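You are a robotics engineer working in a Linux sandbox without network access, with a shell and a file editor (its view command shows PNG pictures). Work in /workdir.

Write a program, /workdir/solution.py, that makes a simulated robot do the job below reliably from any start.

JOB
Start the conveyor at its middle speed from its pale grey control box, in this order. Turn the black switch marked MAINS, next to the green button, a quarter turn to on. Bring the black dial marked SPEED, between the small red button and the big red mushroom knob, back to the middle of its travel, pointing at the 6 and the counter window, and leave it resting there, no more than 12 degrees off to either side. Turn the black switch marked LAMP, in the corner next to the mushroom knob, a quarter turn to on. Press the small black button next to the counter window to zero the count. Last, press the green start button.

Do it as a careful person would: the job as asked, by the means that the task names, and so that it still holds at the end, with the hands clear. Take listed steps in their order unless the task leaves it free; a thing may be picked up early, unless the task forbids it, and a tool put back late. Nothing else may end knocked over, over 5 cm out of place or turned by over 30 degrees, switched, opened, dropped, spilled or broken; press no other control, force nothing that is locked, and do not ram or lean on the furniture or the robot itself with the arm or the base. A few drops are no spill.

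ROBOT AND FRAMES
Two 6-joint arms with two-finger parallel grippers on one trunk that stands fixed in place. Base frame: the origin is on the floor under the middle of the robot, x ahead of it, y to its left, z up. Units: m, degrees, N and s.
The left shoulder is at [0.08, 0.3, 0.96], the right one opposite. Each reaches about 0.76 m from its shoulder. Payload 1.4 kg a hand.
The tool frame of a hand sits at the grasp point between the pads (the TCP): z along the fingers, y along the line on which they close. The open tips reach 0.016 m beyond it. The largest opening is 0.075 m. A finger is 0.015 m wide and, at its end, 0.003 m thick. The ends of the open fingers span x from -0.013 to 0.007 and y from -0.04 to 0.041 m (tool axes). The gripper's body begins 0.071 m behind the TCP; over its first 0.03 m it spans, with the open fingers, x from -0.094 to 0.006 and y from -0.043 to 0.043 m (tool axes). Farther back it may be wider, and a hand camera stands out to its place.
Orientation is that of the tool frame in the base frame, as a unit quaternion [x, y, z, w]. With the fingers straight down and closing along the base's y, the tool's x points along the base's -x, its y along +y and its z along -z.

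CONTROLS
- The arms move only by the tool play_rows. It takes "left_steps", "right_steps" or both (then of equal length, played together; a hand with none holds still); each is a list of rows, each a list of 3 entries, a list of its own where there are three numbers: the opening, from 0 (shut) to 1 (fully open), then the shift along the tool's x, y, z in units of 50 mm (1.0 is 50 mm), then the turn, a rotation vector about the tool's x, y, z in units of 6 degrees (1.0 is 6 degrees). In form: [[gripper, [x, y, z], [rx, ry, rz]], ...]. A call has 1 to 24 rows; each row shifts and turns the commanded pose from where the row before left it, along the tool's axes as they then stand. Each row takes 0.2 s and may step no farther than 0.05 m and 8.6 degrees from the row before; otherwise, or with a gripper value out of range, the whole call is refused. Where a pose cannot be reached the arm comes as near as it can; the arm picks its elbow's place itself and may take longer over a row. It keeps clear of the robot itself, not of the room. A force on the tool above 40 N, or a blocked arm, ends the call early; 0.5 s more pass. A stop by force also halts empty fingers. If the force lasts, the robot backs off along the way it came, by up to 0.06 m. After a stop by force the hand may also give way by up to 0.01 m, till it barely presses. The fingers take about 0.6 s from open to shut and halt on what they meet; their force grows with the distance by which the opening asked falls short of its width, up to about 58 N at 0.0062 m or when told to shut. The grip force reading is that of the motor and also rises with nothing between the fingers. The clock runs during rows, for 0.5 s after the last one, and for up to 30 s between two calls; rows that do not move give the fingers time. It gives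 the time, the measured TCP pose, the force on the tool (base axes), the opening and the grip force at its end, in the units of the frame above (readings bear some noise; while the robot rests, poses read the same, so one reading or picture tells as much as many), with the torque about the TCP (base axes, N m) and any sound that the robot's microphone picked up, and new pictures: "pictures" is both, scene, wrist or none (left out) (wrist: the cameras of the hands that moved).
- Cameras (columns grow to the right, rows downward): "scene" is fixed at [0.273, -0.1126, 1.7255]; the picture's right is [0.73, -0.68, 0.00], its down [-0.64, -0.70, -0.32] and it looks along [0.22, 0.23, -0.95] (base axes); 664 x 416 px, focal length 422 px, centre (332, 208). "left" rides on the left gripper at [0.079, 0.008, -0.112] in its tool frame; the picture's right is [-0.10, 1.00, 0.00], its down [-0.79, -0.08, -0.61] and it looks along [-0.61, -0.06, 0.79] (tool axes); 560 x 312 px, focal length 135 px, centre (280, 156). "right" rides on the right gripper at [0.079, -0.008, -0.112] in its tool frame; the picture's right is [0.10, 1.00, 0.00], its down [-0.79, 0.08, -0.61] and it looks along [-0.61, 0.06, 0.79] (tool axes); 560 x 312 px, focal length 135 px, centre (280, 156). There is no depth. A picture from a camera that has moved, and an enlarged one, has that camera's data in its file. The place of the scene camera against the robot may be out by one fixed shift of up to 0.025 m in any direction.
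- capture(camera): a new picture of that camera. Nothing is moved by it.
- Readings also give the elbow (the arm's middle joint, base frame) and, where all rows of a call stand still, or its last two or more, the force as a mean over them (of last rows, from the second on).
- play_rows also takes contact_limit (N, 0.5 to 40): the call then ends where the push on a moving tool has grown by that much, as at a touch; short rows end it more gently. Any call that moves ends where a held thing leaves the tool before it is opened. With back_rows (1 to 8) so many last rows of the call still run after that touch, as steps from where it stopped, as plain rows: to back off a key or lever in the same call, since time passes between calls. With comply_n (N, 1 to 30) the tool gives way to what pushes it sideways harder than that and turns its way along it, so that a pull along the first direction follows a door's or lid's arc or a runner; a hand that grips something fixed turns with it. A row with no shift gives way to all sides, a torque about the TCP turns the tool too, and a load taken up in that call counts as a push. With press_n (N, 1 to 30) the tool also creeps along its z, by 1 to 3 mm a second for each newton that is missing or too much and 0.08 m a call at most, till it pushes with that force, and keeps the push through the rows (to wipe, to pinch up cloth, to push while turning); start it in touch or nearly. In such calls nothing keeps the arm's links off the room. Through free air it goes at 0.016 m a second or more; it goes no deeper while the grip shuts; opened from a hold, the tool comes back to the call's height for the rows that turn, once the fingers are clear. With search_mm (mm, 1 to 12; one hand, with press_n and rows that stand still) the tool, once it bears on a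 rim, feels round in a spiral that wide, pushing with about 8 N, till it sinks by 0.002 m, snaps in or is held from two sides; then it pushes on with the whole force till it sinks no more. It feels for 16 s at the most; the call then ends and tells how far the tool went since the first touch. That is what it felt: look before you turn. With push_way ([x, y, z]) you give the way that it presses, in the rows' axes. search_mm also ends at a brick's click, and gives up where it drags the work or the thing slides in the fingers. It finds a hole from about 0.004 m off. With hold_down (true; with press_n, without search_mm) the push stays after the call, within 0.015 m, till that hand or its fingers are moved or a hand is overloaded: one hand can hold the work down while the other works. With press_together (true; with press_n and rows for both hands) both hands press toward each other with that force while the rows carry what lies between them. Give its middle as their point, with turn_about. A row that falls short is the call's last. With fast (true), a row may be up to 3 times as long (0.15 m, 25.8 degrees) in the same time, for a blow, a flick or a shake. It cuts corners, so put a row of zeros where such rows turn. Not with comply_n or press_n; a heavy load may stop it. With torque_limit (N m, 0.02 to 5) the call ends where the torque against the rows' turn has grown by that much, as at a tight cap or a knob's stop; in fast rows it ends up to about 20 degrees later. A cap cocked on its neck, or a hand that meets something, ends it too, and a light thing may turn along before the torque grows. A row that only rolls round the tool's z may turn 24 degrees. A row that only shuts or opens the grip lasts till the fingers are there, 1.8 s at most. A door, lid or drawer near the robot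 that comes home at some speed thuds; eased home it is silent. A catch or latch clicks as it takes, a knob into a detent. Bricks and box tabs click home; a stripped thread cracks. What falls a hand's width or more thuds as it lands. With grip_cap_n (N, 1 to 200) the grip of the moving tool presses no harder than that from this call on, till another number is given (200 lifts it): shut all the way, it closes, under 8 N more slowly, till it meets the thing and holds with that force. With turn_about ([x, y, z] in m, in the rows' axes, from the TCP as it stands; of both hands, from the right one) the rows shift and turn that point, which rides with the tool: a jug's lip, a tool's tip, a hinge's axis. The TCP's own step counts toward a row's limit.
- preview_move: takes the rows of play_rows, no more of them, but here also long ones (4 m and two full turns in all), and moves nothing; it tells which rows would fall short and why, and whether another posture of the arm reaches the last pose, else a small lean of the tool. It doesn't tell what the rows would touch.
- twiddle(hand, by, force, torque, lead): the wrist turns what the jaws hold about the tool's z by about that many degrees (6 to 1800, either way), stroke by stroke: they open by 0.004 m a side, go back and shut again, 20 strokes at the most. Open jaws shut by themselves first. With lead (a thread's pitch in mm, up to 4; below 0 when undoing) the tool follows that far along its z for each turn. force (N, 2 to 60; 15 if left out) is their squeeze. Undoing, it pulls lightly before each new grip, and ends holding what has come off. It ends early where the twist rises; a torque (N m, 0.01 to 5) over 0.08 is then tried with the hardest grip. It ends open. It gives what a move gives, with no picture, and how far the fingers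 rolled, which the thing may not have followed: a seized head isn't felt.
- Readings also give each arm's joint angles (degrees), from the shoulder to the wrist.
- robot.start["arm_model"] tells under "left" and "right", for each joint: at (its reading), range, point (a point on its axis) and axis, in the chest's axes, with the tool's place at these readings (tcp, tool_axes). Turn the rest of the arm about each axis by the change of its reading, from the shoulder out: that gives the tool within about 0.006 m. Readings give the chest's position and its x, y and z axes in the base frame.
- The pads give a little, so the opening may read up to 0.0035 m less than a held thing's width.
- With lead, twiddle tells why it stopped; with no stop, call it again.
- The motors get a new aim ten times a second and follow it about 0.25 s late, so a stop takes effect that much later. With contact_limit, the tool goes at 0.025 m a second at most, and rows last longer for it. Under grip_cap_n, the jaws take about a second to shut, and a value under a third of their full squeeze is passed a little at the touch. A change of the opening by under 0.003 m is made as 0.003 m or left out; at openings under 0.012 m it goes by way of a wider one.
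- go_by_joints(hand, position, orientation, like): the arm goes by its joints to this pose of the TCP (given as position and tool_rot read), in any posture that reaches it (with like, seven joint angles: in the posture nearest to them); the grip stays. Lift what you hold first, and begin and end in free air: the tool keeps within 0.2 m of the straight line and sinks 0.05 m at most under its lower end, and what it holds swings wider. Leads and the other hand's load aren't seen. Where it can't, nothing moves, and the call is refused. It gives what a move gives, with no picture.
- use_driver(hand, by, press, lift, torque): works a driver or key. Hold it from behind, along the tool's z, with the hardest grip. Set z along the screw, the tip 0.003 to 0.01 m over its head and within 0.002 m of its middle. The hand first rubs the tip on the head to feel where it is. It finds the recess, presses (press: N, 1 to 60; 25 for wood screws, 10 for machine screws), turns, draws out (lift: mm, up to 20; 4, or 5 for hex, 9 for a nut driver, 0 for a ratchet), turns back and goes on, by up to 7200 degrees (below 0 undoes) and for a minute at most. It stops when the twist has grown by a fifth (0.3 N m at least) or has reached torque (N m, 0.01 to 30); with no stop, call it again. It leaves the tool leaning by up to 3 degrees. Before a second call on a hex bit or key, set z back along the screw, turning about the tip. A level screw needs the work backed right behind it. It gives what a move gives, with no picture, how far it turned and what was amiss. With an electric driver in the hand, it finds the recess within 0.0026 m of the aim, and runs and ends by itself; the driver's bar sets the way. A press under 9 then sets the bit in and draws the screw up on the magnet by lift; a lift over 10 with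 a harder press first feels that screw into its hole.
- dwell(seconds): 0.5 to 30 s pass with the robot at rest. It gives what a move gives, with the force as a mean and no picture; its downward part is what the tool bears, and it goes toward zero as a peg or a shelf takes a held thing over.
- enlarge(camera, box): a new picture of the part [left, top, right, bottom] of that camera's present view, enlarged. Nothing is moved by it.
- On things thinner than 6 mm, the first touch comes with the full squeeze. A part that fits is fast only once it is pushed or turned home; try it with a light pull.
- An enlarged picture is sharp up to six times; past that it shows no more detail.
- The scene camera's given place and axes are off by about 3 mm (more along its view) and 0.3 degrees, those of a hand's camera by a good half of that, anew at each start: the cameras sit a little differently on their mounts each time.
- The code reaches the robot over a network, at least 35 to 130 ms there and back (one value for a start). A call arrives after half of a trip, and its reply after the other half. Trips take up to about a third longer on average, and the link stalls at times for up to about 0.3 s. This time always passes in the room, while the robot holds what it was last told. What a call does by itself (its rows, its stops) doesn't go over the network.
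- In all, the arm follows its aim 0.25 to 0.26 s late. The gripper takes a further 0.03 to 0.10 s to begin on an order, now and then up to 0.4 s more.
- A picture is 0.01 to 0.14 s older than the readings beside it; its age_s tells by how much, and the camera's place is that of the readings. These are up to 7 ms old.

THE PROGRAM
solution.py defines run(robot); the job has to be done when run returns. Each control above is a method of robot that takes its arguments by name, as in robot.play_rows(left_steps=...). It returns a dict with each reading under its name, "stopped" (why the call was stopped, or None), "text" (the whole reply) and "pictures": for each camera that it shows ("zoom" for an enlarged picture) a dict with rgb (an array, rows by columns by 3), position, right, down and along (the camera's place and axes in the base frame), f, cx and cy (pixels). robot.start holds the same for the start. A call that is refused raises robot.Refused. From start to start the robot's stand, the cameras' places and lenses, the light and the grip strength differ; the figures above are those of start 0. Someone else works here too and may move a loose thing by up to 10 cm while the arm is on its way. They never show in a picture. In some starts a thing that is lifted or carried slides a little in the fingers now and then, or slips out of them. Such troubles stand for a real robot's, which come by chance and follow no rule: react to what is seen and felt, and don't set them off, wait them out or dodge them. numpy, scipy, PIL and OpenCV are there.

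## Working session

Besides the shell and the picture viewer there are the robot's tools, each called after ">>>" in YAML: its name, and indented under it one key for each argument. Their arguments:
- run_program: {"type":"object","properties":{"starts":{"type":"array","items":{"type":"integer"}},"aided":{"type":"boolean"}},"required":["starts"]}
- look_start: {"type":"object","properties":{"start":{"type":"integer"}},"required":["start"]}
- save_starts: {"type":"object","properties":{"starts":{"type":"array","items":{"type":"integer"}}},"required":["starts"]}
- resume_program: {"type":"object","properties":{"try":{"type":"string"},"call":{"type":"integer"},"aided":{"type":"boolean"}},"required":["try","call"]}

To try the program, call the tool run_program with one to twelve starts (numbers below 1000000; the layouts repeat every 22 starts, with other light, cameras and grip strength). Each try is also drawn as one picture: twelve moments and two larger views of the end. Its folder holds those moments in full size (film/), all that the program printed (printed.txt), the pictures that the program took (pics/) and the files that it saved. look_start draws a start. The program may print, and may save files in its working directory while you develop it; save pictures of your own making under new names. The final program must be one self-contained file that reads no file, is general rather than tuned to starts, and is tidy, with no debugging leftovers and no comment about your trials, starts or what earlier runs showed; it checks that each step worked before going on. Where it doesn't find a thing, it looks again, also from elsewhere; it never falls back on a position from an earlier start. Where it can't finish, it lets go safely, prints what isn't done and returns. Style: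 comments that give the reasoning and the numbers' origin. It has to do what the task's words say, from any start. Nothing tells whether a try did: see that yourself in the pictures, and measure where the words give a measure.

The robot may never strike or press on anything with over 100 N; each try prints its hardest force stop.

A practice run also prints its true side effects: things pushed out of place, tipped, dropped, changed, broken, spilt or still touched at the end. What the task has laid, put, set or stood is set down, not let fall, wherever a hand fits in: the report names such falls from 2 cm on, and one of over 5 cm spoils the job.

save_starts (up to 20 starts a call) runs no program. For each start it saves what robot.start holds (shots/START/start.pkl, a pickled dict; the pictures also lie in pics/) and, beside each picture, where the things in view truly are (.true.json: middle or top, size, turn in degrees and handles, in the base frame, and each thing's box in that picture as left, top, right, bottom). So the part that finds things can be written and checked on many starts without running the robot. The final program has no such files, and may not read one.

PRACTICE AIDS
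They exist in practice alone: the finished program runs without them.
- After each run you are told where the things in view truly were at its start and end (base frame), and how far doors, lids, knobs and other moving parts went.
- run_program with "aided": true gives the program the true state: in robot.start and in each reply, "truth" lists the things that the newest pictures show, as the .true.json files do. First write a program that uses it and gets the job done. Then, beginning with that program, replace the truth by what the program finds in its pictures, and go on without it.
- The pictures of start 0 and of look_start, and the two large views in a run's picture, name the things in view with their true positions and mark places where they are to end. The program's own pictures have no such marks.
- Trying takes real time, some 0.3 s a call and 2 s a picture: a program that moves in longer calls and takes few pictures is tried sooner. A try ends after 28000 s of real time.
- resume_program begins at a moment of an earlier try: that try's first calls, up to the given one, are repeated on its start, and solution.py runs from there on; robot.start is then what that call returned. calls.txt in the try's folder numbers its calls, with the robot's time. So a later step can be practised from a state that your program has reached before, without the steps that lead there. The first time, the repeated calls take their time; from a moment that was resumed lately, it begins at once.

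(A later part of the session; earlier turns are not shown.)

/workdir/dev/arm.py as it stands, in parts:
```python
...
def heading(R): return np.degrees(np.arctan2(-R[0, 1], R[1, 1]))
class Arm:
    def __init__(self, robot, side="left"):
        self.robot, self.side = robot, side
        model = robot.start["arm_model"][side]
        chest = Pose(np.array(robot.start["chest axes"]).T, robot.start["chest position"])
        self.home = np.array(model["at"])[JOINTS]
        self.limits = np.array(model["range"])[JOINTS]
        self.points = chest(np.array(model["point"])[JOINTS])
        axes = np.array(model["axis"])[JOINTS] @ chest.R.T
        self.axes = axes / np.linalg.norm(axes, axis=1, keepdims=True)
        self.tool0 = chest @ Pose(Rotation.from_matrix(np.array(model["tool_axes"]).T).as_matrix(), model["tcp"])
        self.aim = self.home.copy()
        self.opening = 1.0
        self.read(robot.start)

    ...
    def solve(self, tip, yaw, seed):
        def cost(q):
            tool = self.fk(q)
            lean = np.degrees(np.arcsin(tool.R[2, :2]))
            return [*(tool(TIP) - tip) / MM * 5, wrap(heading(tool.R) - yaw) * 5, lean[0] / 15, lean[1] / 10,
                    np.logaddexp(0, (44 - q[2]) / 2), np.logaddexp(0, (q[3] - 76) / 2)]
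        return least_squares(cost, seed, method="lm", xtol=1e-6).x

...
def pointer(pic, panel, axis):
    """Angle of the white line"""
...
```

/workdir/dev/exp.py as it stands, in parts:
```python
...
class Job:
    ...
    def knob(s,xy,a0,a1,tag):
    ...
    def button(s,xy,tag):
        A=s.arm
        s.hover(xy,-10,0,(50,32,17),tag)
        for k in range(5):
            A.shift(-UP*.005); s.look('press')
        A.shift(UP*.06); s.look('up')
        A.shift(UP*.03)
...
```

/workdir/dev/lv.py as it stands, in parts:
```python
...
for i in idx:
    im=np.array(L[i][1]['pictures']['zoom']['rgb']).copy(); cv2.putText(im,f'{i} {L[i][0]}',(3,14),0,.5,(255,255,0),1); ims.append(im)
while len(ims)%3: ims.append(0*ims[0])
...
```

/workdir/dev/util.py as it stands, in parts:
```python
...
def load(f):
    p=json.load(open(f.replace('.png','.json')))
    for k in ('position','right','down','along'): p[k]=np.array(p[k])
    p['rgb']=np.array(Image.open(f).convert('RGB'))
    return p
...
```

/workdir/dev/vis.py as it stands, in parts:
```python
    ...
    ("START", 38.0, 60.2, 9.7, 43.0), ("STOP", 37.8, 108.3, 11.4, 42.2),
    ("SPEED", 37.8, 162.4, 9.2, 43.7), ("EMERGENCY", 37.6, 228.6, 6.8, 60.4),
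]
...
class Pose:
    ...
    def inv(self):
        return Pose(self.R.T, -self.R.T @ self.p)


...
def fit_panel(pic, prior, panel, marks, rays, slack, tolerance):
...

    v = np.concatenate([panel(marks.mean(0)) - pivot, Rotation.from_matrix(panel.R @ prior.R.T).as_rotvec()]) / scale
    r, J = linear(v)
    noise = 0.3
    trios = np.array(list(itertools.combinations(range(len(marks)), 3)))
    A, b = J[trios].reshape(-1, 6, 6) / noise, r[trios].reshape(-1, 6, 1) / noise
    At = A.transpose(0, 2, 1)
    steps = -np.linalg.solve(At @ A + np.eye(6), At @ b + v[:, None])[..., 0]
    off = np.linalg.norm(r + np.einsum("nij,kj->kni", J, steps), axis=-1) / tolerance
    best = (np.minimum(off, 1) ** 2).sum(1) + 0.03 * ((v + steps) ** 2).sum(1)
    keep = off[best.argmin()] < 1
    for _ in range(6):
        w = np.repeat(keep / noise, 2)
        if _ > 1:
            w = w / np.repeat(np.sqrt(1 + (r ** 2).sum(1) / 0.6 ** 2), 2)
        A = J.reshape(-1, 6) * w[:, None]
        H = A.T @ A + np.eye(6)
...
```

View /workdir/view/a.png

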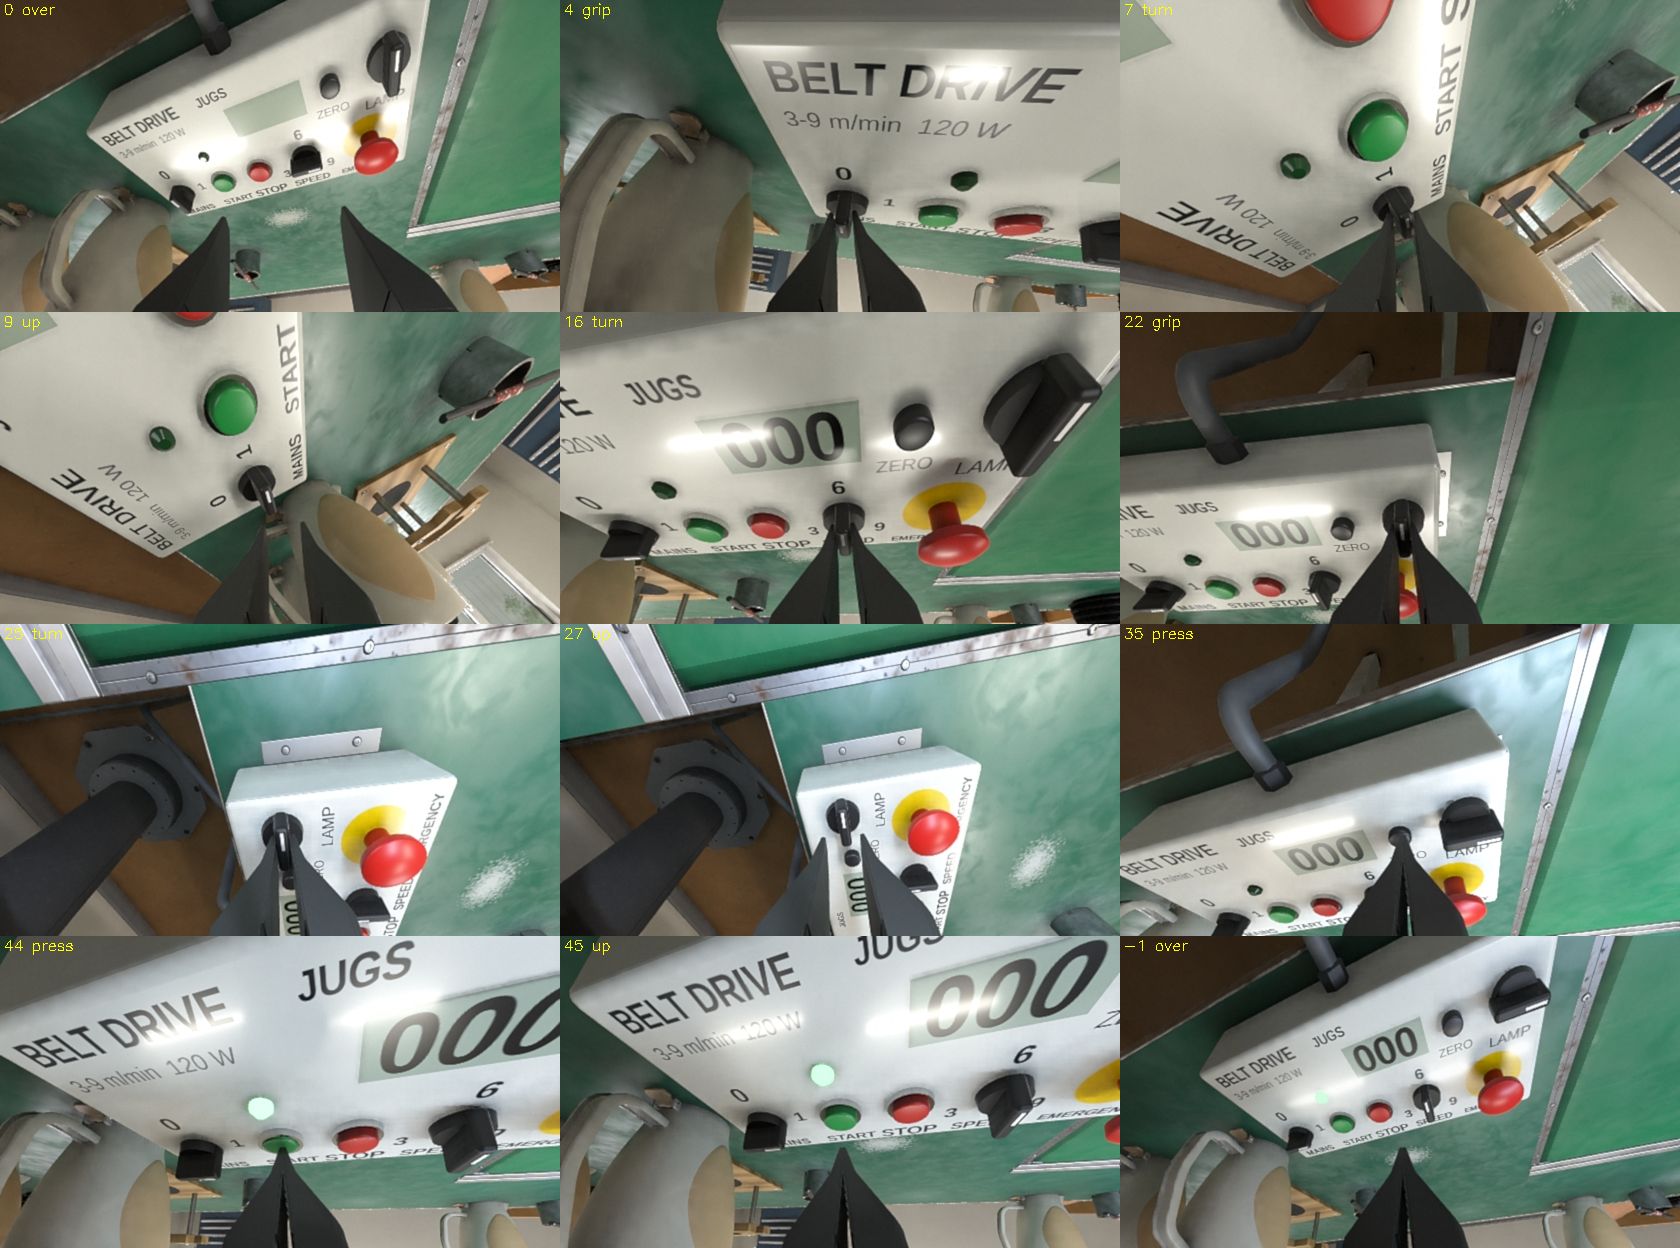

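```bash
cd /workdir; cat > dev/main.py <<'E'
"""Start the conveyor from its control box: MAINS on, SPEED to 6, LAMP on, ZERO, START.

The arm's readings are several millimetres and degrees out, which is too much for
16 mm buttons. So the hand's camera finds its own place from the print on the
box's face, and every approach is corrected by that. The box lies near the end of
the arm's reach, where the fingers cannot stand upright: they lean as little as the
reach allows, pinch a knob's bar and roll it round.

Lengths are in metres, except in the box's frame and where MM is written; angles
are in degrees.
"""
import itertools
from collections import namedtuple
from functools import lru_cache

import cv2
import numpy as np
from PIL import Image, ImageDraw, ImageFont
from scipy.optimize import least_squares
from scipy.spatial.transform import Rotation

MM = 0.001
UP = np.array([0.0, 0.0, 1.0])

# ------------------------------------------------------------------ the box
# A drawing of the face in mm, measured on enlarged pictures of it. The origin is on
# the face under MAINS; x runs down the print, y along the row of buttons, z up.
# Where the box stands and how its knobs are set is found anew in every run.

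# Each printed word: its text, the x and y of its middle, its height and width.
PRINT = [
    ("BELT", -87.0, -1.1, 10.3, 37.0), ("DRIVE", -87.1, 43.7, 10.5, 44.2),
    ("JUGS", -86.6, 101.5, 7.8, 29.1), ("3-9", -69.5, -13.8, 7.9, 14.8),
    ("m/min", -69.6, 10.9, 7.7, 27.1), ("120 W", -69.7, 46.1, 7.7, 29.8),
    ("0", -31.5, -0.2, 13.0, 8.5), ("1", -0.2, 27.4, 10.9, 4.8),
    ("3", 18.3, 136.4, 11.1, 7.7), ("6", -26.6, 161.9, 11.3, 7.2),
    ("9", 18.1, 187.7, 11.1, 7.3), ("ZERO", -39.4, 197.8, 7.8, 29.1),
    ("LAMP", -33.5, 241.5, 8.4, 30.5), ("MAINS", 38.1, -0.1, 10.0, 42.5),
    ("START", 38.0, 60.2, 9.7, 43.0), ("STOP", 37.8, 108.3, 11.4, 42.2),
    ("SPEED", 37.8, 162.4, 9.2, 43.7), ("EMERGENCY", 37.6, 228.6, 6.8, 60.4),
]
CORNERS = [(-100, -32), (-100, 266), (46, -32), (46, 266)]
MIDDLE = (-27, 117)
BARE_SPOTS = [(-50, -15), (-45, 25), (-55, 85), (-30, 100), (-25, 135), (22, 30),
              (20, 84), (-90, 150), (-90, 195), (-25, 195)]

# A knob's angle counts clockwise from pointing up the print, at the 0 or the 6.
# A switch rests on its stop, so it is turned a little past it. The dial may be 12
# degrees off; 5 leaves room for the error in reading its pointer.
Knob = namedtuple("Knob", "name at travel goal overturn tolerance")
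MAINS = Knob("MAINS switch", (0, 0), (0, 90), 90, 4, 7)
SPEED = Knob("SPEED dial", (0, 162), (-110, 110), 0, 0, 5)
LAMP = Knob("LAMP switch", (-66, 241.7), (0, 90), 90, 4, 7)
Button = namedtuple("Button", "name at radius")
ZERO = Button("ZERO button", (-63, 198), 8)
START = Button("START button", (0, 60), 12)
STOP_AT, MUSHROOM_AT, PILOT_AT = (0, 108), (1.5, 228), (-39, 60)

# Heights over the face. A knob is a bar, 33 by 9 mm, on a disc 7 mm high.
BUTTON_TOP, BAR_TOP, MUSHROOM_TOP = 10, 25, 32
PINCH_HEIGHT = 14   # about 12 mm of the bar between the pads, clear of the disc
TRAVEL_HEIGHT = 80  # over the mushroom knob even with the arm's sag and errors

# ----------------------------------------------------------------- the hand
TIP = np.array([0, 0, 16]) * MM  # middle of the fingers' ends, in the tool frame
TIP_HALF_WIDTH = 5               # mm along the tool's x: the end is a flat chisel
# The corner of a fingertip that the hand's camera sees highest; y is counted
# outward from the pad.
TIP_CORNER = np.array([4.5, 1.2, 16]) * MM
STRADDLE = 0.38     # 28 mm open: 9 mm of room on each side of a bar
PINCH_FORCE = 20    # N: turns a knob, yet lets the leaning pads pivot on the bar
TORQUE_LIMIT = 0.5  # N m: the knobs turn with about 0.12, so this is a stop


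class Setback(Exception):
    """A step went wrong; the message tells what was seen."""


# ----------------------------------------------------------------- geometry
def rotation(vector):
    return Rotation.from_rotvec(vector).as_matrix()


def wrap(angle):
    return (angle + 180) % 360 - 180


class Pose:
    """A rigid frame. Calling it carries points from this frame into its parent."""

    def __init__(self, axes, origin):
        self.axes, self.origin = np.asarray(axes, float), np.asarray(origin, float)

    @classmethod
    def from_rows(cls, rows, origin):
        """From three rounded axes, made square to each other again."""
        return cls(Rotation.from_matrix(np.transpose(rows)).as_matrix(), origin)

    def __call__(self, points):
        return np.asarray(points) @ self.axes.T + self.origin

    def __matmul__(self, other):
        return Pose(self.axes @ other.axes, self(other.origin))

    @property
    def inverse(self):
        return Pose(self.axes.T, -self.axes.T @ self.origin)

    @property
    def yaw(self):
        """Heading of this frame's y (a hand's closing line) from the parent's y."""
        return np.degrees(np.arctan2(-self.axes[0, 1], self.axes[1, 1]))

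    @property
    def angle(self):
        return np.degrees(Rotation.from_matrix(self.axes).magnitude())


def on_box(box, xy, height=0):
    """Base-frame place of points that are given in mm on the box's drawing."""
    xy = np.asarray(xy, float)
    return box(np.concatenate([xy, np.full_like(xy[..., :1], height)], -1) * MM)


# ------------------------------------------------------------------- seeing
class Picture:
    def __init__(self, shot):
        self.rgb = np.asarray(shot["rgb"], np.float32)
        self.grey = cv2.cvtColor(self.rgb, cv2.COLOR_RGB2GRAY)
        self.size = np.array(self.grey.shape[::-1])
        self.pose = Pose.from_rows([shot["right"], shot["down"], shot["along"]], shot["position"])
        self.f = shot["f"]
        self.centre = np.array([shot["cx"], shot["cy"]]) - 0.5  # as an array index

    def pixel(self, points):
        local = self.pose.inverse(points)
        return self.centre + self.f * local[..., :2] / np.maximum(local[..., 2:], 1e-4)

    def ray(self, pixel):
        way = self.pose.axes @ [*((pixel - self.centre) / self.f), 1]
        return way / np.linalg.norm(way)

    def shows(self, points):
        pixel = self.pixel(points)
        return np.all((pixel >= 0) & (pixel <= self.size - 1), -1)

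    def sample(self, points, image=None):
        pixel = np.clip(self.pixel(points), 0, self.size - 1).astype(np.float32)
        flat = pixel.reshape(len(pixel), -1, 2)
        values = cv2.remap(self.grey if image is None else image, flat, None, cv2.INTER_LINEAR)
        return values.reshape(pixel.shape[:-1])

    def window(self, points):
        """The part of this picture that holds the points, for enlarging."""
        pixel = self.pixel(points)
        low = np.clip(pixel.min(0), 0, self.size - 24)
        high = np.clip(pixel.max(0), low + 24, self.size)
        return [int(v) for v in (*low, *high)]


def colour_spots(picture, channel, strength):
    """Rays to the compact spots in which one colour channel stands out."""
    others = np.delete(picture.rgb, channel, -1).max(-1)
    excess = (picture.rgb[..., channel] - others) / (picture.rgb.sum(-1) + 30)
    _, _, stats, middles = cv2.connectedComponentsWithStats((excess > strength).astype(np.uint8))
    width, height, area = stats[:, 2:].T
    compact = (area >= 12) & (area > 0.45 * width * height) & (np.maximum(width, height) < 110)
    largest = sorted(np.flatnonzero(compact), key=lambda i: -area[i])[:25]
    return [picture.ray(middles[i]) for i in largest]


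def guess_boxes(picture):
    """Rough poses of the box from its coloured buttons, the likeliest first.

    The box lies level, so the rays to two buttons and the known distance between
    them give its place, height and heading. A right guess finds the bare face pale
    and every control, black or coloured, dark in at least one channel.
    """
    # Excess colour: about 0.45 on the red buttons against 0.17 on a brown floor,
    # and 0.28 on the green button against 0.07 on the green bench.
    reds, greens = colour_spots(picture, 0, 0.24), colour_spots(picture, 1, 0.14)
    pairs = [(g, r, START.at, BUTTON_TOP) for g in greens for r in reds]
    pairs += [(m, r, MUSHROOM_AT, MUSHROOM_TOP) for m, r in itertools.permutations(reds, 2)]
    eye, paleness = picture.pose.origin, picture.rgb.min(-1)
    levels = np.arange(0.55, min(1.1, eye[2] - 0.05), 0.002)  # any bench's height
    controls = [MAINS.at, SPEED.at, LAMP.at, ZERO.at, START.at, STOP_AT, MUSHROOM_AT]
    guesses = []
    for other_ray, stop_ray, other_at, other_top in pairs:
        if max(other_ray[2], stop_ray[2]) > -0.1:
            continue
        stop = eye + np.outer(levels + BUTTON_TOP * MM - eye[2], stop_ray / stop_ray[2])
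        other = eye + np.outer(levels + other_top * MM - eye[2], other_ray / other_ray[2])
        seen, drawn = (other - stop)[:, :2] / MM, np.subtract(other_at, STOP_AT)
        miss = np.abs(np.linalg.norm(seen, axis=1) - np.linalg.norm(drawn))
        i = miss.argmin()
        if miss[i] > 2:
            continue
        axes = rotation(UP * (np.arctan2(*seen[i, ::-1]) - np.arctan2(*drawn[::-1])))
        box = Pose(axes, stop[i] - axes @ [*STOP_AT, BUTTON_TOP] * MM)
        bare, dark = on_box(box, BARE_SPOTS), on_box(box, controls, BUTTON_TOP)
        contrast = (picture.sample(bare, paleness) * picture.shows(bare)).mean()
        contrast -= picture.sample(dark, paleness)[picture.shows(dark)].mean()
        if contrast > 15:
            guesses.append((contrast, box))
    return [box for _, box in sorted(guesses, key=lambda guess: -guess[0])[:3]]


CELL = 0.5  # mm a pixel, in the straightened views of the face


@lru_cache(None)
def lettering(text, height, width):
    """A word in Pillow's built-in sans serif, stretched to its size on the face."""
    sheet = Image.new("L", (1000, 200))
    ImageDraw.Draw(sheet).text((20, 20), text, 255, ImageFont.load_default(120), stroke_width=2)
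    ink = np.array(sheet.crop(sheet.getbbox()), np.float32)
    size = round(width / CELL), round(height / CELL)
    return np.pad(cv2.resize(ink, size, interpolation=cv2.INTER_AREA), 4)


def find_word(picture, box, word, reach):
    """The ray to a printed word, sought within reach (mm) of where box puts it."""
    text, x, y, height, width = word
    spots = on_box(box, [(x, y), (x + 1, y), (x, y + 1)])
    pixels = picture.pixel(spots)
    pixels_per_mm = (pixels[1:] - pixels[0]).T
    if not picture.shows(spots[0]) or np.linalg.norm(pixels_per_mm, -2) < 0.3:
        return None
    # Blur the lettering as much as the slanting view blurs the print.
    blur = np.hypot(0.5, 0.7 * np.linalg.norm(np.linalg.inv(pixels_per_mm), axis=1)) / CELL
    model = cv2.GaussianBlur(lettering(text, height, width), (0, 0), blur[1], sigmaY=blur[0],
                             borderType=cv2.BORDER_CONSTANT)
    n = int(reach / CELL)
    shape = np.array(model.shape) + 2 * n
    cells = np.moveaxis(np.indices(shape), 0, -1) - (shape - 1) / 2
    patch = cv2.GaussianBlur(picture.sample(on_box(box, (x, y) + cells * CELL)), (0, 0), 1)
    # Ink is what is thin and darker than its surroundings: that drops knobs, fingers
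    # and glare. A little grain keeps blank, overexposed areas from scoring.
    paint = cv2.morphologyEx(patch, cv2.MORPH_CLOSE, np.ones((13, 13)))
    grain = np.random.default_rng(0).normal(0, 0.005, patch.shape).astype(np.float32)
    score = cv2.matchTemplate(1 - (patch + 5) / (paint + 5) + grain, model, cv2.TM_CCOEFF_NORMED)
    i, j = np.unravel_index(score.argmax(), score.shape)
    if score[i, j] < 0.6 or not (0 < i < 2 * n and 0 < j < 2 * n):  # in full view: 0.9
        return None
    before, after = score[[i - 1, i], [j, j - 1]], score[[i + 1, i], [j, j + 1]]
    vertex = 0.5 * (before - after) / (before + after - 2 * score[i, j] - 1e-9)
    return on_box(box, (x, y) + ((i - n, j - n) + vertex) * CELL) - picture.pose.origin


def fit_box(eye, rays, marks, prior, start, focus, tolerance):
    """The box's pose in which the rays from eye meet their marks (x, y in mm).

    Returns the pose, how many marks agree with it, and its uncertainty at focus.
    The six unknowns shift the prior pose and turn it about focus, in units of what
    the readings may be out by, so the prior settles what the marks leave open.
    """
    slack = np.repeat([0.02, np.radians(5)], 3)
    noise = 0.3  # mm: how well a word is placed

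    def moved(change):
        shift, turn = np.split(change * slack, 2)
        return Pose(rotation(turn), focus + shift) @ Pose(np.eye(3), -focus) @ prior

    def misses(change):
        box = moved(change)
        local, ways = box.inverse(eye), rays @ box.axes
        return (local - ways * local[2] / ways[:, 2:])[:, :2] / MM - marks

    def linearised(change):
        miss = misses(change)
        return miss, np.stack([misses(change + d) - miss for d in 1e-4 * np.eye(6)], -1) / 1e-4

    so_far = start @ prior.inverse
    change = np.r_[so_far(focus) - focus, Rotation.from_matrix(so_far.axes).as_rotvec()] / slack
    miss, slope = linearised(change)
    # Any three words fix a pose; the three that most others agree with win.
    trios = np.array(list(itertools.combinations(range(len(marks)), 3)))
    a, b = slope[trios].reshape(-1, 6, 6) / noise, miss[trios].reshape(-1, 6, 1) / noise
    at = a.transpose(0, 2, 1)
    steps = -np.linalg.solve(at @ a + np.eye(6), at @ b + change[:, None])[..., 0]
    off = np.linalg.norm(miss + np.einsum("nij,kj->kni", slope, steps), axis=-1) / tolerance
    cost = (np.minimum(off, 1) ** 2).sum(1) + 0.03 * ((change + steps) ** 2).sum(1)
    weight = agree = off[cost.argmin()] < 1
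    for _ in range(6):
        row_weight = np.repeat(weight, 2) / noise
        a = slope.reshape(-1, 6) * row_weight[:, None]
        normal = a.T @ a + np.eye(6)
        change = change - np.linalg.solve(normal, a.T @ (miss.ravel() * row_weight) + change)
        miss, slope = linearised(change)
        weight = agree / np.hypot(1, np.linalg.norm(miss, axis=1) / (2 * noise))
    doubt = slack[0] * np.sqrt(np.trace(np.linalg.inv(normal)[:3, :3]))
    return moved(change), np.sum(np.linalg.norm(miss, axis=1) < 4 * noise), doubt


def locate_box(picture, prior, focus):
    """The box's pose from its print, sought coarse to fine from prior; or None."""
    box, eye = prior, picture.pose.origin
    for reach in (30, 10, 3):
        found = [(find_word(picture, box, word, reach), word[1:3]) for word in PRINT]
        found = [pair for pair in found if pair[0] is not None]
        if len(found) < 4:
            return None
        rays, marks = map(np.array, zip(*found))
        box, agreeing, doubt = fit_box(eye, rays, marks, prior, box, focus, 1 + reach / 10)
    # Five words leave four numbers to spare, too many to agree by chance.
    return box if agreeing >= 5 and doubt < 0.012 * np.linalg.norm(focus - eye) else None


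def pointer_angle(picture, box, knob):
    """The angle of the white line on a knob's bar, or None if it isn't plain.

    The line is 2 mm wide and runs from 1.5 to 13.5 mm off the axis. Each angle is
    scored by how much brighter the line is than the brighter of its two flanks,
    allowing it to lie up to 1.5 mm to a side.
    """
    angles = np.arange(knob.travel[0] - 20, knob.travel[1] + 21)
    a = np.radians(angles)[:, None, None, None]
    along = np.concatenate([-np.cos(a), np.sin(a)], -1) * np.linspace(3, 12, 19)[:, None]
    across = np.concatenate([np.sin(a), np.cos(a)], -1) * np.linspace(-3.75, 3.75, 31)[:, None, None]
    grey = picture.sample(on_box(box, knob.at + along + across, BAR_TOP))
    line = (grey[:, 7:-11] + grey[:, 9:-9] + grey[:, 11:-7]) / 3
    contrast = (line - np.maximum(grey[:, :-18], grey[:, 18:])).mean(-1).max(-1)
    return float(angles[contrast.argmax()]) if contrast.max() > 30 else None


def pilot_is_lit(picture, box):
    """Unlit, the pilot lamp is dark green; lit, it is as bright as the face."""
    ring = np.array([(np.cos(a), np.sin(a)) for a in np.arange(0, 2 * np.pi, 0.5)])
    lamp = np.median(picture.sample(on_box(box, PILOT_AT + 3 * ring, 3)))
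    face = np.median(picture.sample(on_box(box, PILOT_AT + 15 * ring)))
    return lamp > 0.8 * face


def fingertip_pixel(picture, without, expected):
    """The top of the dark finger that is in picture, but not in without, near expected."""
    u, v = picture.pixel(expected).astype(int)
    half = int(0.1 * picture.f)  # 15 mm at the fingertips' distance
    left, top = max(u - half, 0), max(v - half, 0)
    darker = (without.rgb - picture.rgb).max(-1)[top:v + 2 * half, left:u + half]
    darker = cv2.GaussianBlur(darker, (0, 0), 1)
    finger = darker > max(12, 0.5 * np.percentile(darker, 92))
    count, labels, stats, _ = cv2.connectedComponentsWithStats(finger.astype(np.uint8))
    if count < 2:
        return None
    rows, columns = np.nonzero(labels == 1 + stats[1:, 4].argmax())
    cap = rows <= rows.min() + half / 15  # its last millimetre
    return np.array([left + columns[cap].mean(), top + rows.min()])


# ------------------------------------------------------------------- moving
class Arm:
    """One arm, moved by the place of its fingertips and the yaw of its closing line."""

    JOINTS = [0, 1, 3, 4, 5, 6]  # the third of the seven readings is no joint
    ROLL_RANGE = 108             # the last joint's 118 degrees, less a margin

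    def __init__(self, robot, side):
        self.robot, self.side = robot, side
        model = robot.start["arm_model"][side]
        chest = Pose.from_rows(robot.start["chest axes"], robot.start["chest position"])
        self.rest_joints = np.array(model["at"])[self.JOINTS]
        self.rest = chest @ Pose.from_rows(model["tool_axes"], model["tcp"])
        self.pivots = chest(np.array(model["point"])[self.JOINTS])
        axes = np.array(model["axis"])[self.JOINTS] @ chest.axes.T
        self.axes = axes / np.linalg.norm(axes, axis=1, keepdims=True)
        self.command = self.rest_joints  # rows are steps from the commanded pose
        self.opening, self.clicks = 1.0, 0
        self.read(robot.start)

    def read(self, reply):
        self.joints = np.array(reply[f"{self.side}_joint angles"])[self.JOINTS]
        self.tool = Pose(Rotation.from_quat(reply[f"{self.side}_tool_rot"]).as_matrix(),
                         reply[f"{self.side}_position"])
        self.width = reply[f"{self.side}_gripper_width"]
        self.clicks += "click" in str(reply.get("heard"))

    def pose_at(self, joints):
        pose = Pose(np.eye(3), np.zeros(3))
        turns = rotation(self.axes * np.radians(joints - self.rest_joints)[:, None])
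        for turn, pivot in zip(turns, self.pivots):
            pose = pose @ Pose(turn, pivot - turn @ pivot)
        return pose @ self.rest

    @property
    def aim(self):
        return self.pose_at(self.command)

    def bearing(self, point):
        """The hand's yaw at this point with the last joint in its middle."""
        x, y, _ = point - self.pivots[0]
        return np.degrees(np.arctan2(y, x))

    def joints_for(self, tip, yaw, seed):
        """The posture for this fingertip place and yaw in which the fingers lean least.

        A lean across the pads counts more, as it sets them askew on a bar. The elbow
        stays 30 degrees short of straight, where small steps would swing it widely,
        and the wrist's pitch 12 degrees short of its end.
        """
        def costs(joints):
            tool = self.pose_at(joints)
            lean_along, lean_across = np.degrees(np.arcsin(tool.axes[2, :2]))
            return [*(5 * (tool(TIP) - tip) / MM), 5 * wrap(tool.yaw - yaw),
                    lean_along / 15, lean_across / 10,
                    np.logaddexp(0, (44 - joints[2]) / 2), np.logaddexp(0, (joints[3] - 76) / 2)]

        joints = least_squares(costs, seed, method="lm", xtol=1e-6).x
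        tool = self.pose_at(joints)
        # Leaning by over 55 degrees, the hand's camera would come down onto the box.
        if np.linalg.norm(tool(TIP) - tip) > 2 * MM or -tool.axes[2, 2] < np.cos(np.radians(55)):
            raise Setback(f"{np.round(tip, 3)} is out of the {self.side} arm's reach")
        return joints

    def play(self, path, **options):
        """Send the arm through these postures. Returns why it was stopped, or None."""
        for first in range(0, len(path), 24):
            part, last, rows = path[first:first + 24], self.aim, []
            for pose in map(self.pose_at, part):
                step, last = last.inverse @ pose, pose
                turn = Rotation.from_matrix(step.axes).as_rotvec(degrees=True)
                rows.append([self.opening, (step.origin / 0.05).tolist(), (turn / 6).tolist()])
            reply = self.robot.play_rows(**{f"{self.side}_steps": rows}, **options)
            self.read(reply)
            if reply["stopped"] or "out of reach" in reply["text"]:
                self.command = self.joints  # the rest of the command is given up
                return reply["stopped"] or "out of reach"
            self.command = part[-1]
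        return None

    def line_to(self, tip, yaw, stride):
        """Postures along a straight line of the fingertips, one for each row."""
        tip_now, yaw_now = self.aim(TIP), self.aim.yaw
        count = int(max(np.linalg.norm(tip - tip_now) / stride, abs(yaw - yaw_now) / 4.5)) + 1
        path = [self.command]
        for share in np.arange(1, count + 1) / count:
            joints = self.joints_for(tip_now + share * (tip - tip_now),
                                     yaw_now + share * (yaw - yaw_now), path[-1])
            # A row may turn by 8.6 degrees at most, the change of lean included.
            rows = int((self.pose_at(path[-1]).inverse @ self.pose_at(joints)).angle / 7) + 1
            path.extend(np.linspace(path[-1], joints, rows + 1)[1:])
        return path[1:]

    def move(self, tip, yaw, stride=0.02):
        stopped = self.play(self.line_to(tip, yaw, stride))
        if stopped:
            raise Setback(f"the arm was stopped: {stopped}")

    def shift(self, by, yaw=0):
        """A slow step from the present command, so the arm's lag behind it is kept."""
        self.move(self.aim(TIP) + by, self.aim.yaw + yaw, stride=0.008)

    def roll(self, by):
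        """Turn the pinched knob about the upright through the fingertips.

        Returns whether it went all the way, rather than to a stop.
        """
        path = self.line_to(self.aim(TIP), self.aim.yaw + by, stride=0.008)
        return self.play(path, torque_limit=TORQUE_LIMIT) is None

    def set_fingers(self, opening):
        self.opening = opening
        self.play([self.command], grip_cap_n=PINCH_FORCE)


# ------------------------------------------------------------------ the job
class Job:
    TRIES = 4

    def __init__(self, robot):
        self.robot = robot
        self.arms = [Arm(robot, "left"), Arm(robot, "right")]
        self.arm = self.arms[0]
        self.box = None        # the box's pose, as it seems from the hand's latest fix
        self.fixed_at = None   # the tool's pose at that fix
        self.picture = None    # the hand camera's latest picture
        self.mount_error = np.zeros(3)

    # Looking
    def enlarge(self, camera, window):
        reply = self.robot.enlarge(camera=camera, box=window)
        self.arm.clicks += "click" in str(reply.get("heard"))
        picture = Picture(reply["pictures"]["zoom"])
        if camera == self.arm.side:
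            picture.pose.origin = picture.pose.origin - self.arm.tool.axes @ self.mount_error
        return picture

    def close_up(self, points):
        """An enlarged picture of these points from the working hand's camera."""
        whole = Picture(self.robot.start["pictures"][self.arm.side])
        whole.pose = self.arm.tool @ self.arm.rest.inverse @ whole.pose
        return self.enlarge(self.arm.side, whole.window(points))

    def look(self):
        """Fix the hand's place against the box. Returns whether that worked."""
        width, height = Picture(self.robot.start["pictures"][self.arm.side]).size
        # The hand itself fills the picture's lower third; its far sides show the room.
        window = [int(v) for v in (0.2 * width, 0.03 * height, 0.8 * width, 0.635 * height)]
        self.picture = self.enlarge(self.arm.side, window)
        for prior in [self.box] + guess_boxes(self.picture):
            box = locate_box(self.picture, prior, self.arm.tool(TIP))
            if box is not None:
                self.box, self.fixed_at = box, self.arm.tool
                return True
        return False

    def hand_on_box(self):
        """Look, and give the fingertips' place (mm) and the hand's yaw on the box.

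        The readings' error changes only with posture, so where the fingers hide the
        print, a fix from nearly the same posture still serves.
        """
        if not self.look():
            since = self.fixed_at.inverse @ self.arm.tool
            if since.angle > 20 or np.linalg.norm(since.origin) > 0.1:
                raise Setback("the hand's camera can't make out the print")
        hand = self.box.inverse @ self.arm.tool
        return hand(TIP) / MM, hand.yaw

    def spot_box(self, shots):
        """The box's pose from any of these cameras' pictures, or None."""
        for camera, shot in shots.items():
            whole = Picture(shot)
            for guess in guess_boxes(whole):
                picture = self.enlarge(camera, whole.window(on_box(guess, CORNERS)))
                box = locate_box(picture, guess, on_box(guess, MIDDLE))
                if box is not None:
                    return box
        return None

    def find_box(self):
        """Find the box and take the arm whose shoulder is nearer to it.

        If no camera shows it at first, the left hand rises and turns on the spot,
        which gives its camera new views and uncovers others for the scene camera.
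        """
        self.box = self.spot_box(self.robot.start["pictures"])
        for back, yaw in ((0, -45), (0.08, 0), (0.08, -90), (0.08, 45)):
            if self.box is None:
                self.arm.move(self.arm.rest(TIP) + [-back, 0, 0.08], yaw)
                self.box = self.spot_box({camera: self.robot.capture(camera=camera)["pictures"][camera]
                                          for camera in ("scene", self.arm.side)})
        if self.box is None:
            raise Setback("no camera shows the control box")
        middle = on_box(self.box, MIDDLE)
        self.arm = min(self.arms, key=lambda arm: np.linalg.norm(middle - arm.pivots[0]))

    def measure_mount(self):
        """Measure how far the hand's camera sits from its given place, by the fingertips.

        The two open tips and the shut pair are three known points; a picture of each
        state is the background for the other. Returns whether the three rays agree.
        """
        arm, corners, views = self.arm, [], []
        span = [TIP + np.array([x, y, 0]) * MM for x in (-20, 20) for y in (-50, 50)]
        for opening, sides in ((1.0, (-1, 1)), (0.0, (0,))):
            arm.set_fingers(opening)
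            views.append((self.close_up(arm.tool(span)), arm.tool))
            corners.append([TIP_CORNER * (1, side, 1) + (0, side * arm.width / 2, 0) for side in sides])
        rows, gaps = [], []
        for (picture, tool), (without, _), points in zip(views, views[::-1], corners):
            for corner in points:
                pixel = fingertip_pixel(picture, without, tool(corner))
                if pixel is None:
                    return False
                way = picture.ray(pixel) @ tool.axes
                rows.append(np.eye(3) - np.outer(way, way))
                gaps.append(rows[-1] @ (tool.inverse(picture.pose.origin) - corner))
        rows, gaps = np.vstack(rows), np.concatenate(gaps)
        error = np.linalg.lstsq(rows, gaps, rcond=None)[0]
        # The mount is good to some 2 mm, so 10 mm would be a wrong measurement.
        if np.abs(rows @ error - gaps).max() > 0.7 * MM or np.linalg.norm(error) > 10 * MM:
            return False
        self.mount_error = error
        return True

    def survey(self):
        """Take a first fix with the hand's camera, and measure that camera's mount.

        Until then the box may be 25 mm from where it seems, so the hand keeps high.
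        If the fingertips stand out from no background, the given mount has to do.
        """
        measured = False
        for offset in ((-25, 30), (-50, -20), (-70, 60)):
            tip = on_box(self.box, np.add(MIDDLE, offset), TRAVEL_HEIGHT + 35)
            self.arm.move(tip, self.arm.bearing(tip))
            measured = measured or self.measure_mount()
            if self.look() and measured:
                return
        if self.fixed_at is None:
            raise Setback("the hand's camera can't make out the print")

    # Getting about
    def rise(self, height=TRAVEL_HEIGHT):
        below = height * MM - self.box.inverse(self.arm.aim(TIP))[2]
        if below > 5 * MM:
            self.arm.move(self.arm.aim(TIP) + UP * below, self.arm.aim.yaw, stride=0.012)

    def travel(self, xy, yaw, opening):
        """Go over a point of the face; yaw is counted from the box's."""
        self.rise()
        self.arm.opening = opening
        self.arm.move(on_box(self.box, xy, TRAVEL_HEIGHT), self.box.yaw + yaw)

    def descend(self, xy, yaw, heights):
        """Lower the fingertips over xy in stages, looking and correcting at each.

        Friction lets the shoulder trail its command by about 8 mm, whichever way it
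        last went. Going only downward keeps that lag the same, so each step comes
        out as asked. The last stage is begun only when the hand is within 3 mm.
        """
        arm = self.arm
        arm.move(on_box(self.box, xy, heights[0] - 8), self.box.yaw + yaw)
        place, yaw_now = self.hand_on_box()
        for height in heights[1:-1] + (heights[-2] - 2, heights[-2] - 4):
            arm.shift(on_box(self.box, xy, height) - arm.tool(TIP), wrap(yaw - yaw_now))
            place, yaw_now = self.hand_on_box()
            if np.linalg.norm(place[:2] - xy) < 3:
                break
        arm.shift(on_box(self.box, xy, heights[-1]) - arm.tool(TIP), wrap(yaw - yaw_now))
        place, yaw_now = self.hand_on_box()
        return place, yaw_now

    def let_go(self):
        """Free the fingers from whatever they hold and lift them clear of the controls."""
        if self.arm.opening == 0 and self.arm.width > 4 * MM:
            self.arm.set_fingers(STRADDLE)
        self.rise()

    # Knobs
    def stroke(self, knob, angle, goal):
        """The hand's yaws on the box at the start and end of a turn from angle to goal.

        A bar can be pinched either way round; the way that lets the wrist do most of
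        the turn is taken, and whatever is left waits for another stroke.
        """
        middle = wrap(self.arm.bearing(on_box(self.box, knob.at)) - self.box.yaw)
        low, high = middle - Arm.ROLL_RANGE, middle + Arm.ROLL_RANGE
        strokes = [(flip - angle, float(np.clip(flip - goal, low, high)))
                   for flip in (0, 180, -180) if low <= flip - angle <= high]
        return max(strokes, key=lambda yaws: round(abs(yaws[1] - yaws[0])))

    def read_knob(self, knob, expected):
        """Read a knob's angle, looking along its bar if it stands as expected.

        The hand stands a quarter of the way to the middle of the face, which brings
        plenty of print into view. Failing that, it looks from other sides.
        """
        stand = knob.at + 0.25 * np.subtract(MIDDLE, knob.at)
        around = knob.at + 25 * np.array([(-1, -1), (-1, 1), (1, -1), (1, 1)])
        for view in (expected, 45, 10, 80):
            self.travel(stand, self.stroke(knob, view, view)[0], STRADDLE)
            if self.look():
                picture = self.close_up(on_box(self.box, around, BAR_TOP))
                angle = pointer_angle(picture, self.box, knob)
                if angle is not None:
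                    return angle
        raise Setback(f"the pointer of the {knob.name} can't be made out")

    def twist(self, knob, angle):
        """Pinch the knob's bar, which stands at angle, and roll it toward its goal."""
        arm = self.arm
        first, last = self.stroke(knob, angle, knob.goal + knob.overturn)
        self.travel(knob.at, first, STRADDLE)
        place, _ = self.descend(knob.at, first, (58, 42, PINCH_HEIGHT))
        if place[2] > PINCH_HEIGHT + 3:
            arm.shift(UP * (PINCH_HEIGHT - place[2]) * MM)
            place, _ = self.hand_on_box()
        if place[2] > BAR_TOP - 6 or np.linalg.norm(place[:2] - knob.at) > 7:
            raise Setback(f"the fingertips stand at {place.round()} mm, not astride the {knob.name}")
        arm.set_fingers(0.0)
        # The 9 mm bar reads up to 3.5 mm less in soft pads, and more in leaning ones.
        if not 5 * MM < arm.width < 20 * MM:
            raise Setback(f"the fingers shut to {arm.width / MM:.0f} mm on the {knob.name}")
        # The bar follows the pads, so the hand's true yaw tells what is left to turn.
        went_through = arm.roll(wrap(last - self.hand_on_box()[1]))
        if went_through and not knob.overturn:
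            left = wrap(last - self.hand_on_box()[1])
            if abs(left) > 1.5:
                arm.roll(left)

    def set_knob(self, knob):
        angle, trouble = self.read_knob(knob, 45), None  # 45: between off and on
        for _ in range(self.TRIES):
            if abs(angle - knob.goal) <= knob.tolerance:
                break
            try:
                self.twist(knob, angle)
            except Setback as setback:
                trouble = setback
            self.let_go()
            angle = self.read_knob(knob, knob.goal)
        if abs(angle - knob.goal) > knob.tolerance:
            raise Setback(f"the {knob.name} reads {angle:.0f} degrees, not {knob.goal}"
                          + (f" ({trouble})" if trouble else ""))
        return f"reads {angle:.0f} degrees"

    # Buttons
    def push(self, button):
        """Push a button with the shut fingertips. Returns whether it went down.

        The arm is a soft spring of about 0.4 N a millimetre, so the command goes on
        down in small steps till the button clicks, and one step more: 45 mm at most,
        which is under 20 N.
        """
        arm = self.arm
        yaw = wrap(arm.bearing(on_box(self.box, button.at)) - self.box.yaw)
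        self.travel(button.at, yaw, 0.0)
        # Of the leaning chisel end, the lower corner touches first; aim half of it.
        slant = self.box.axes.T @ arm.aim.axes[:, 0] * TIP_HALF_WIDTH
        corner = slant * -np.sign(slant[2])
        target = button.at - corner[:2] / 2
        place, _ = self.descend(target, yaw, (52, 32, BUTTON_TOP + 10))
        if np.linalg.norm(place[:2] - target) > button.radius - 3:
            raise Setback(f"the fingertips stand at {place.round()} mm, not over the {button.name}")
        clicks = arm.clicks
        for _ in range(9):
            clicked = arm.clicks > clicks
            arm.shift(-UP * 5 * MM)
            if clicked:
                break
        # A button goes in by 4 mm. Beside it, the fingertip would go down to the face.
        place = self.hand_on_box()[0] + corner
        sunk = 2.5 < BUTTON_TOP - place[2] < 7 and np.linalg.norm(place[:2] - button.at) < button.radius
        return arm.clicks > clicks or sunk

    def press(self, button):
        for _ in range(self.TRIES):
            try:
                done = self.push(button)
                trouble = f"the {button.name} neither clicked nor went down"
            except Setback as setback:
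                done, trouble = False, setback
            self.let_go()
            if button is START and self.look():
                done = pilot_is_lit(self.picture, self.box)
                trouble = "the pilot lamp stays dark"
            if done:
                return "pressed"
        raise Setback(trouble)

    def withdraw(self):
        """Let go, and bring the hands back to where they began."""
        if self.fixed_at is not None:
            self.let_go()
        for arm in self.arms:
            if arm.command is not arm.rest_joints:
                home = arm.rest(TIP)
                arm.opening = 1.0
                arm.move(home + UP * max(0, arm.aim(TIP)[2] - home[2]), arm.rest.yaw)


def run(robot):
    job = Job(robot)
    steps = [(job.set_knob, MAINS), (job.set_knob, SPEED), (job.set_knob, LAMP),
             (job.press, ZERO), (job.press, START)]
    try:
        job.find_box()
        job.survey()
        while steps:
            action, control = steps[0]
            print(f"{control.name}: {action(control)}")
            steps.pop(0)
    except (Setback, robot.Refused) as problem:
        print(f"Stopped, as {problem}. Not done: {', '.join(c.name for _, c in steps)}.")
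    try:
        job.withdraw()
    except (Setback, robot.Refused) as problem:
        print(f"The hand is not back at its resting place, as {problem}.")
E
cat > dev/t5.py <<'E'
import sys,pickle,time,json,glob,os; sys.path.insert(0,'dev')
from main import *
np.set_printoptions(precision=0,suppress=True,linewidth=200)
for s in sorted(int(x) for x in os.listdir('shots')):
    d=pickle.load(open(f'shots/{s}/start.pkl','rb'))
    T={}
    for c in ('left','right','scene'):
        for t in json.load(open(f'shots/{s}/pics/000_{c}.true.json'))['things']: T[t['name']]=t
    true=Pose(np.eye(3),T['mains switch']['pivot']); out=[]
    for c in d['pictures']:
        t=time.time(); G=guess_boxes(Picture(d['pictures'][c]))
        out.append(c[0]+': '+' '.join('%s%.0f'%((on_box(g,MIDDLE)-on_box(true,MIDDLE))/MM,g.yaw) for g in G))
    print(s,' | '.join(out))
E
python3 dev/t5.py
```

```text
0 s: [-10.  -4.  15.]-0 [-6. -1.  5.]-1 [ 15.  60. 119.]172 | r:  | l: 
1 s: [5. 0. 3.]0 [ 4.  0. 11.]0 [ 57. 100.  41.]176 | r: [1. 3. 7.]-2 | l: 
2 s: [ 8. -4.  5.]1 [ 7. -4. 11.]-0 [54. 83. 81.]177 | r: [ -3.  43. -43.]9 [ 20.  76. -61.]11 [-104. -136.   83.]166 | l: 
3 s: [-6. -5.  5.]-2 [-8. -6.  7.]0 [37. 85. 59.]170 | r: [-21.  -8.  15.]-2 | l: 
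4 s: [-3. -4.  3.]-1 [-2. -3. -3.]-0 [32. 73. 91.]173 | r: [5. 2. 9.]-2 | l: 
5 s: [-0. -0. -3.]-0 [-0. -0. -3.]-0 [43. 70. 97.]177 | r: [17. 21.  1.]3 [-11. -14.  19.]-4 | l: 
6 s: [-7.  9.  9.]-0 [-7. 10. 11.]-1 [  4.  46. 201.]-40 | r: [ 10.  31. -23.]-0 | l: [-147.  120.  129.]135
7 s: [-0. -2. 17.]-1 [2. 1. 5.]-0 [ 37.  68. 109.]175 | r: [21. 15. -1.]2 [16.  8.  3.]-1 | l: 
8 s: [-2.  5.  5.]-0 [-4.  5. 11.]-1 [44. 98. 59.]173 | r: [-5.  2. -9.]-2 | l: 
9 s: [2. 3. 5.]0 [ 3.  4. 11.]1 [ 19.  42. 183.]-39 | r:  | l: 
10 s: [ 4. -3. -1.]1 [ 3. -1.  3.]-1 [59. 95. 25.]170 | r: [ -4.  18. -23.]2 [ -0.  24. -27.]5 [ -85. -166.  101.]166 | l: 
11 s: [-9.  9. 19.]1 [-5. 11. 13.]-2 [31. 98. 73.]167 | r: [  9.  12. -19.]1 [ 37.  48. -39.]5 [-104. -172.  101.]161 | l: 
12 s: [-4.  1. 11.]-2 [-3. -0.  9.]0 [30. 86. 79.]168 | r: [ 38.  20. -51.]-1 [-190. -346.  151.]157 | l: 
13 s: [-2. -9.  5.]-0 [-2. -8.  5.]-1 [46. 86. 51.]172 | r: [ 25.  37. -17.]4 [ 4. 10. -3.]1 | l: 
14 s: [-12.   7.  17.]-1 [-6. 10.  1.]-1 [21. 85. 91.]171 | r: [-10.  19. -29.]3 | l: [-187.  206.  131.]-25
15 s: [-2.  0.  7.]0 [-2.  0.  7.]0 [ 55. 101.  19.]176 | r: [ 3.  3. 15.]1 [-17. -21.  27.]-4 | l: 
16 s: [6. 1. 3.]0 [6. 1. 7.]-0 [ 60. 100.  39.]179 | r: [-19. -13.  15.]-2 | l: 
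17 s: [-3. -0.  9.]-0 [-3. -0.  7.]-0 [ 53. 103.  31.]-177 | r: [ 16.  37. -17.]6 [-4. 10. -3.]0 [-120. -191.  115.]160 | l: 
18 s: [ 0. -0.  3.]-0 [0. 0. 3.]-1 [37. 85. 75.]171 | r: [ 41.   2. -27.]-3 | l: 
19 s: [-8.  8.  7.]-1 [-9.  8.  9.]-0 [ 37. 100.  61.]173 | r:  | l: 
20 s: [ 3. -2.  7.]0 [ 4. -2. 13.]0 [60. 98. 45.]-178 | r: [  4.   2. -23.]-2 | l: 
21 s: [ 3. -1.  5.]-1 [ 6.  1. -5.]-1 [ 30.  66. 109.]173 | r: [ 7. 10. -7.]-1 | l: 
22 s: [ 2. -0.  1.]-0 [1. 0. 7.]-0 [ 60. 101.  11.]175 | r: [ 12.  40. -23.]5 | l: 
23 s: [5. 4. 9.]1 [6. 4. 1.]-0 [ 67. 105.  -1.]175 | r: [2. 5. 3.]2 [-0.  2.  5.]1 | l: [ -0. -27. -33.]-12
24 s: [-5.  4.  3.]0 [-5.  4.  5.]-0 [35. 93. 69.]173 | r: [ -5.  42. -45.]8 [-194. -340.  151.]161 | l: 
25 s: [-4.  5.  1.]0 [-5.  5.  5.]-1 [37. 92. 71.]173 | r: [-3. 14.  1.]3 [-11.   2.   7.]-1 | l: 
26 s: [-4.  1. 13.]-0 [-2.  3.  7.]-1 [27. 77. 99.]171 | r:  | l: 
27 s: [10. -5.  5.]-0 [10. -4. 13.]0 | r: [-12. -13.  19.]-3 | l: 
28 s: [-8. -6. 11.]-0 [-4. -2.  1.]-1 [  2.  33. 143.]172 | r:  | l: 
29 s: [  8. -10.   5.]-0 [ 9. -9.  1.]-0 [61. 72. 87.]179 | r: [16.  9.  1.]3 [14.  7.  3.]-1 | l: 
30 s: [-0. -4. -1.]-0 [-2. -4.  5.]-0 [53. 95. 27.]173 | r: [-1.  6. -7.]-2 | l: 
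31 s: [-3. -7. 15.]-0 [ 0. -5.  9.]-2 [ 19.  69. 101.]168 | r:  | l: 
32 s: [ 6. -8. -1.]-1 [ 4. -9.  5.]-0 [51. 83. 53.]173 | r: [ -3.  24. -29.]7 [ -0.  30. -31.]1 [ -86. -163.   99.]167 | l: 
33 s: [-0. -7. 11.]1 [ 1. -6.  7.]-1 [51. 89. 45.]171 | r: [ 10.  15. -23.]1 | l: 
34 s: [-9. -6. 13.]-0 [-8. -3.  3.]0 [ 35.  62. 111.]178 | r: [ 25.  19. -41.]0 [-190. -345.  151.]157 | l: 
35 s: [6. 5. 5.]0 [6. 5. 5.]0 [ 41.  49. 137.]177 | r: [ 33.  39. -19.]4 [ 9.  8. -3.]2 | l: 
36 s: [-0. -1.  3.]0 [-2. -0.  9.]0 [ 56. 101.  15.]176 | r: [-19.   9. -23.]4 [ 14.  56. -49.]6 | l: 
37 s: [ 1. -2.  5.]0 [ 2. -2.  3.]0 [ 53.  51. 127.]180 | r: [ 0.  1. 17.]1 [-16. -18.  27.]-5 | l: 
38 s: [-8. -2.  9.]-1 [-8. -3.  9.]-0 [38. 89. 63.]172 | r: [-5. -2.  7.]-3 | l: 
39 s: [-1.  6.  9.]0 [-1.  7.  9.]-1 [ 54. 105.  31.]172 | r: [ 15.  32. -17.]5 [ 1. 13. -7.]1 [-121. -193.  115.]160 | l: 
```

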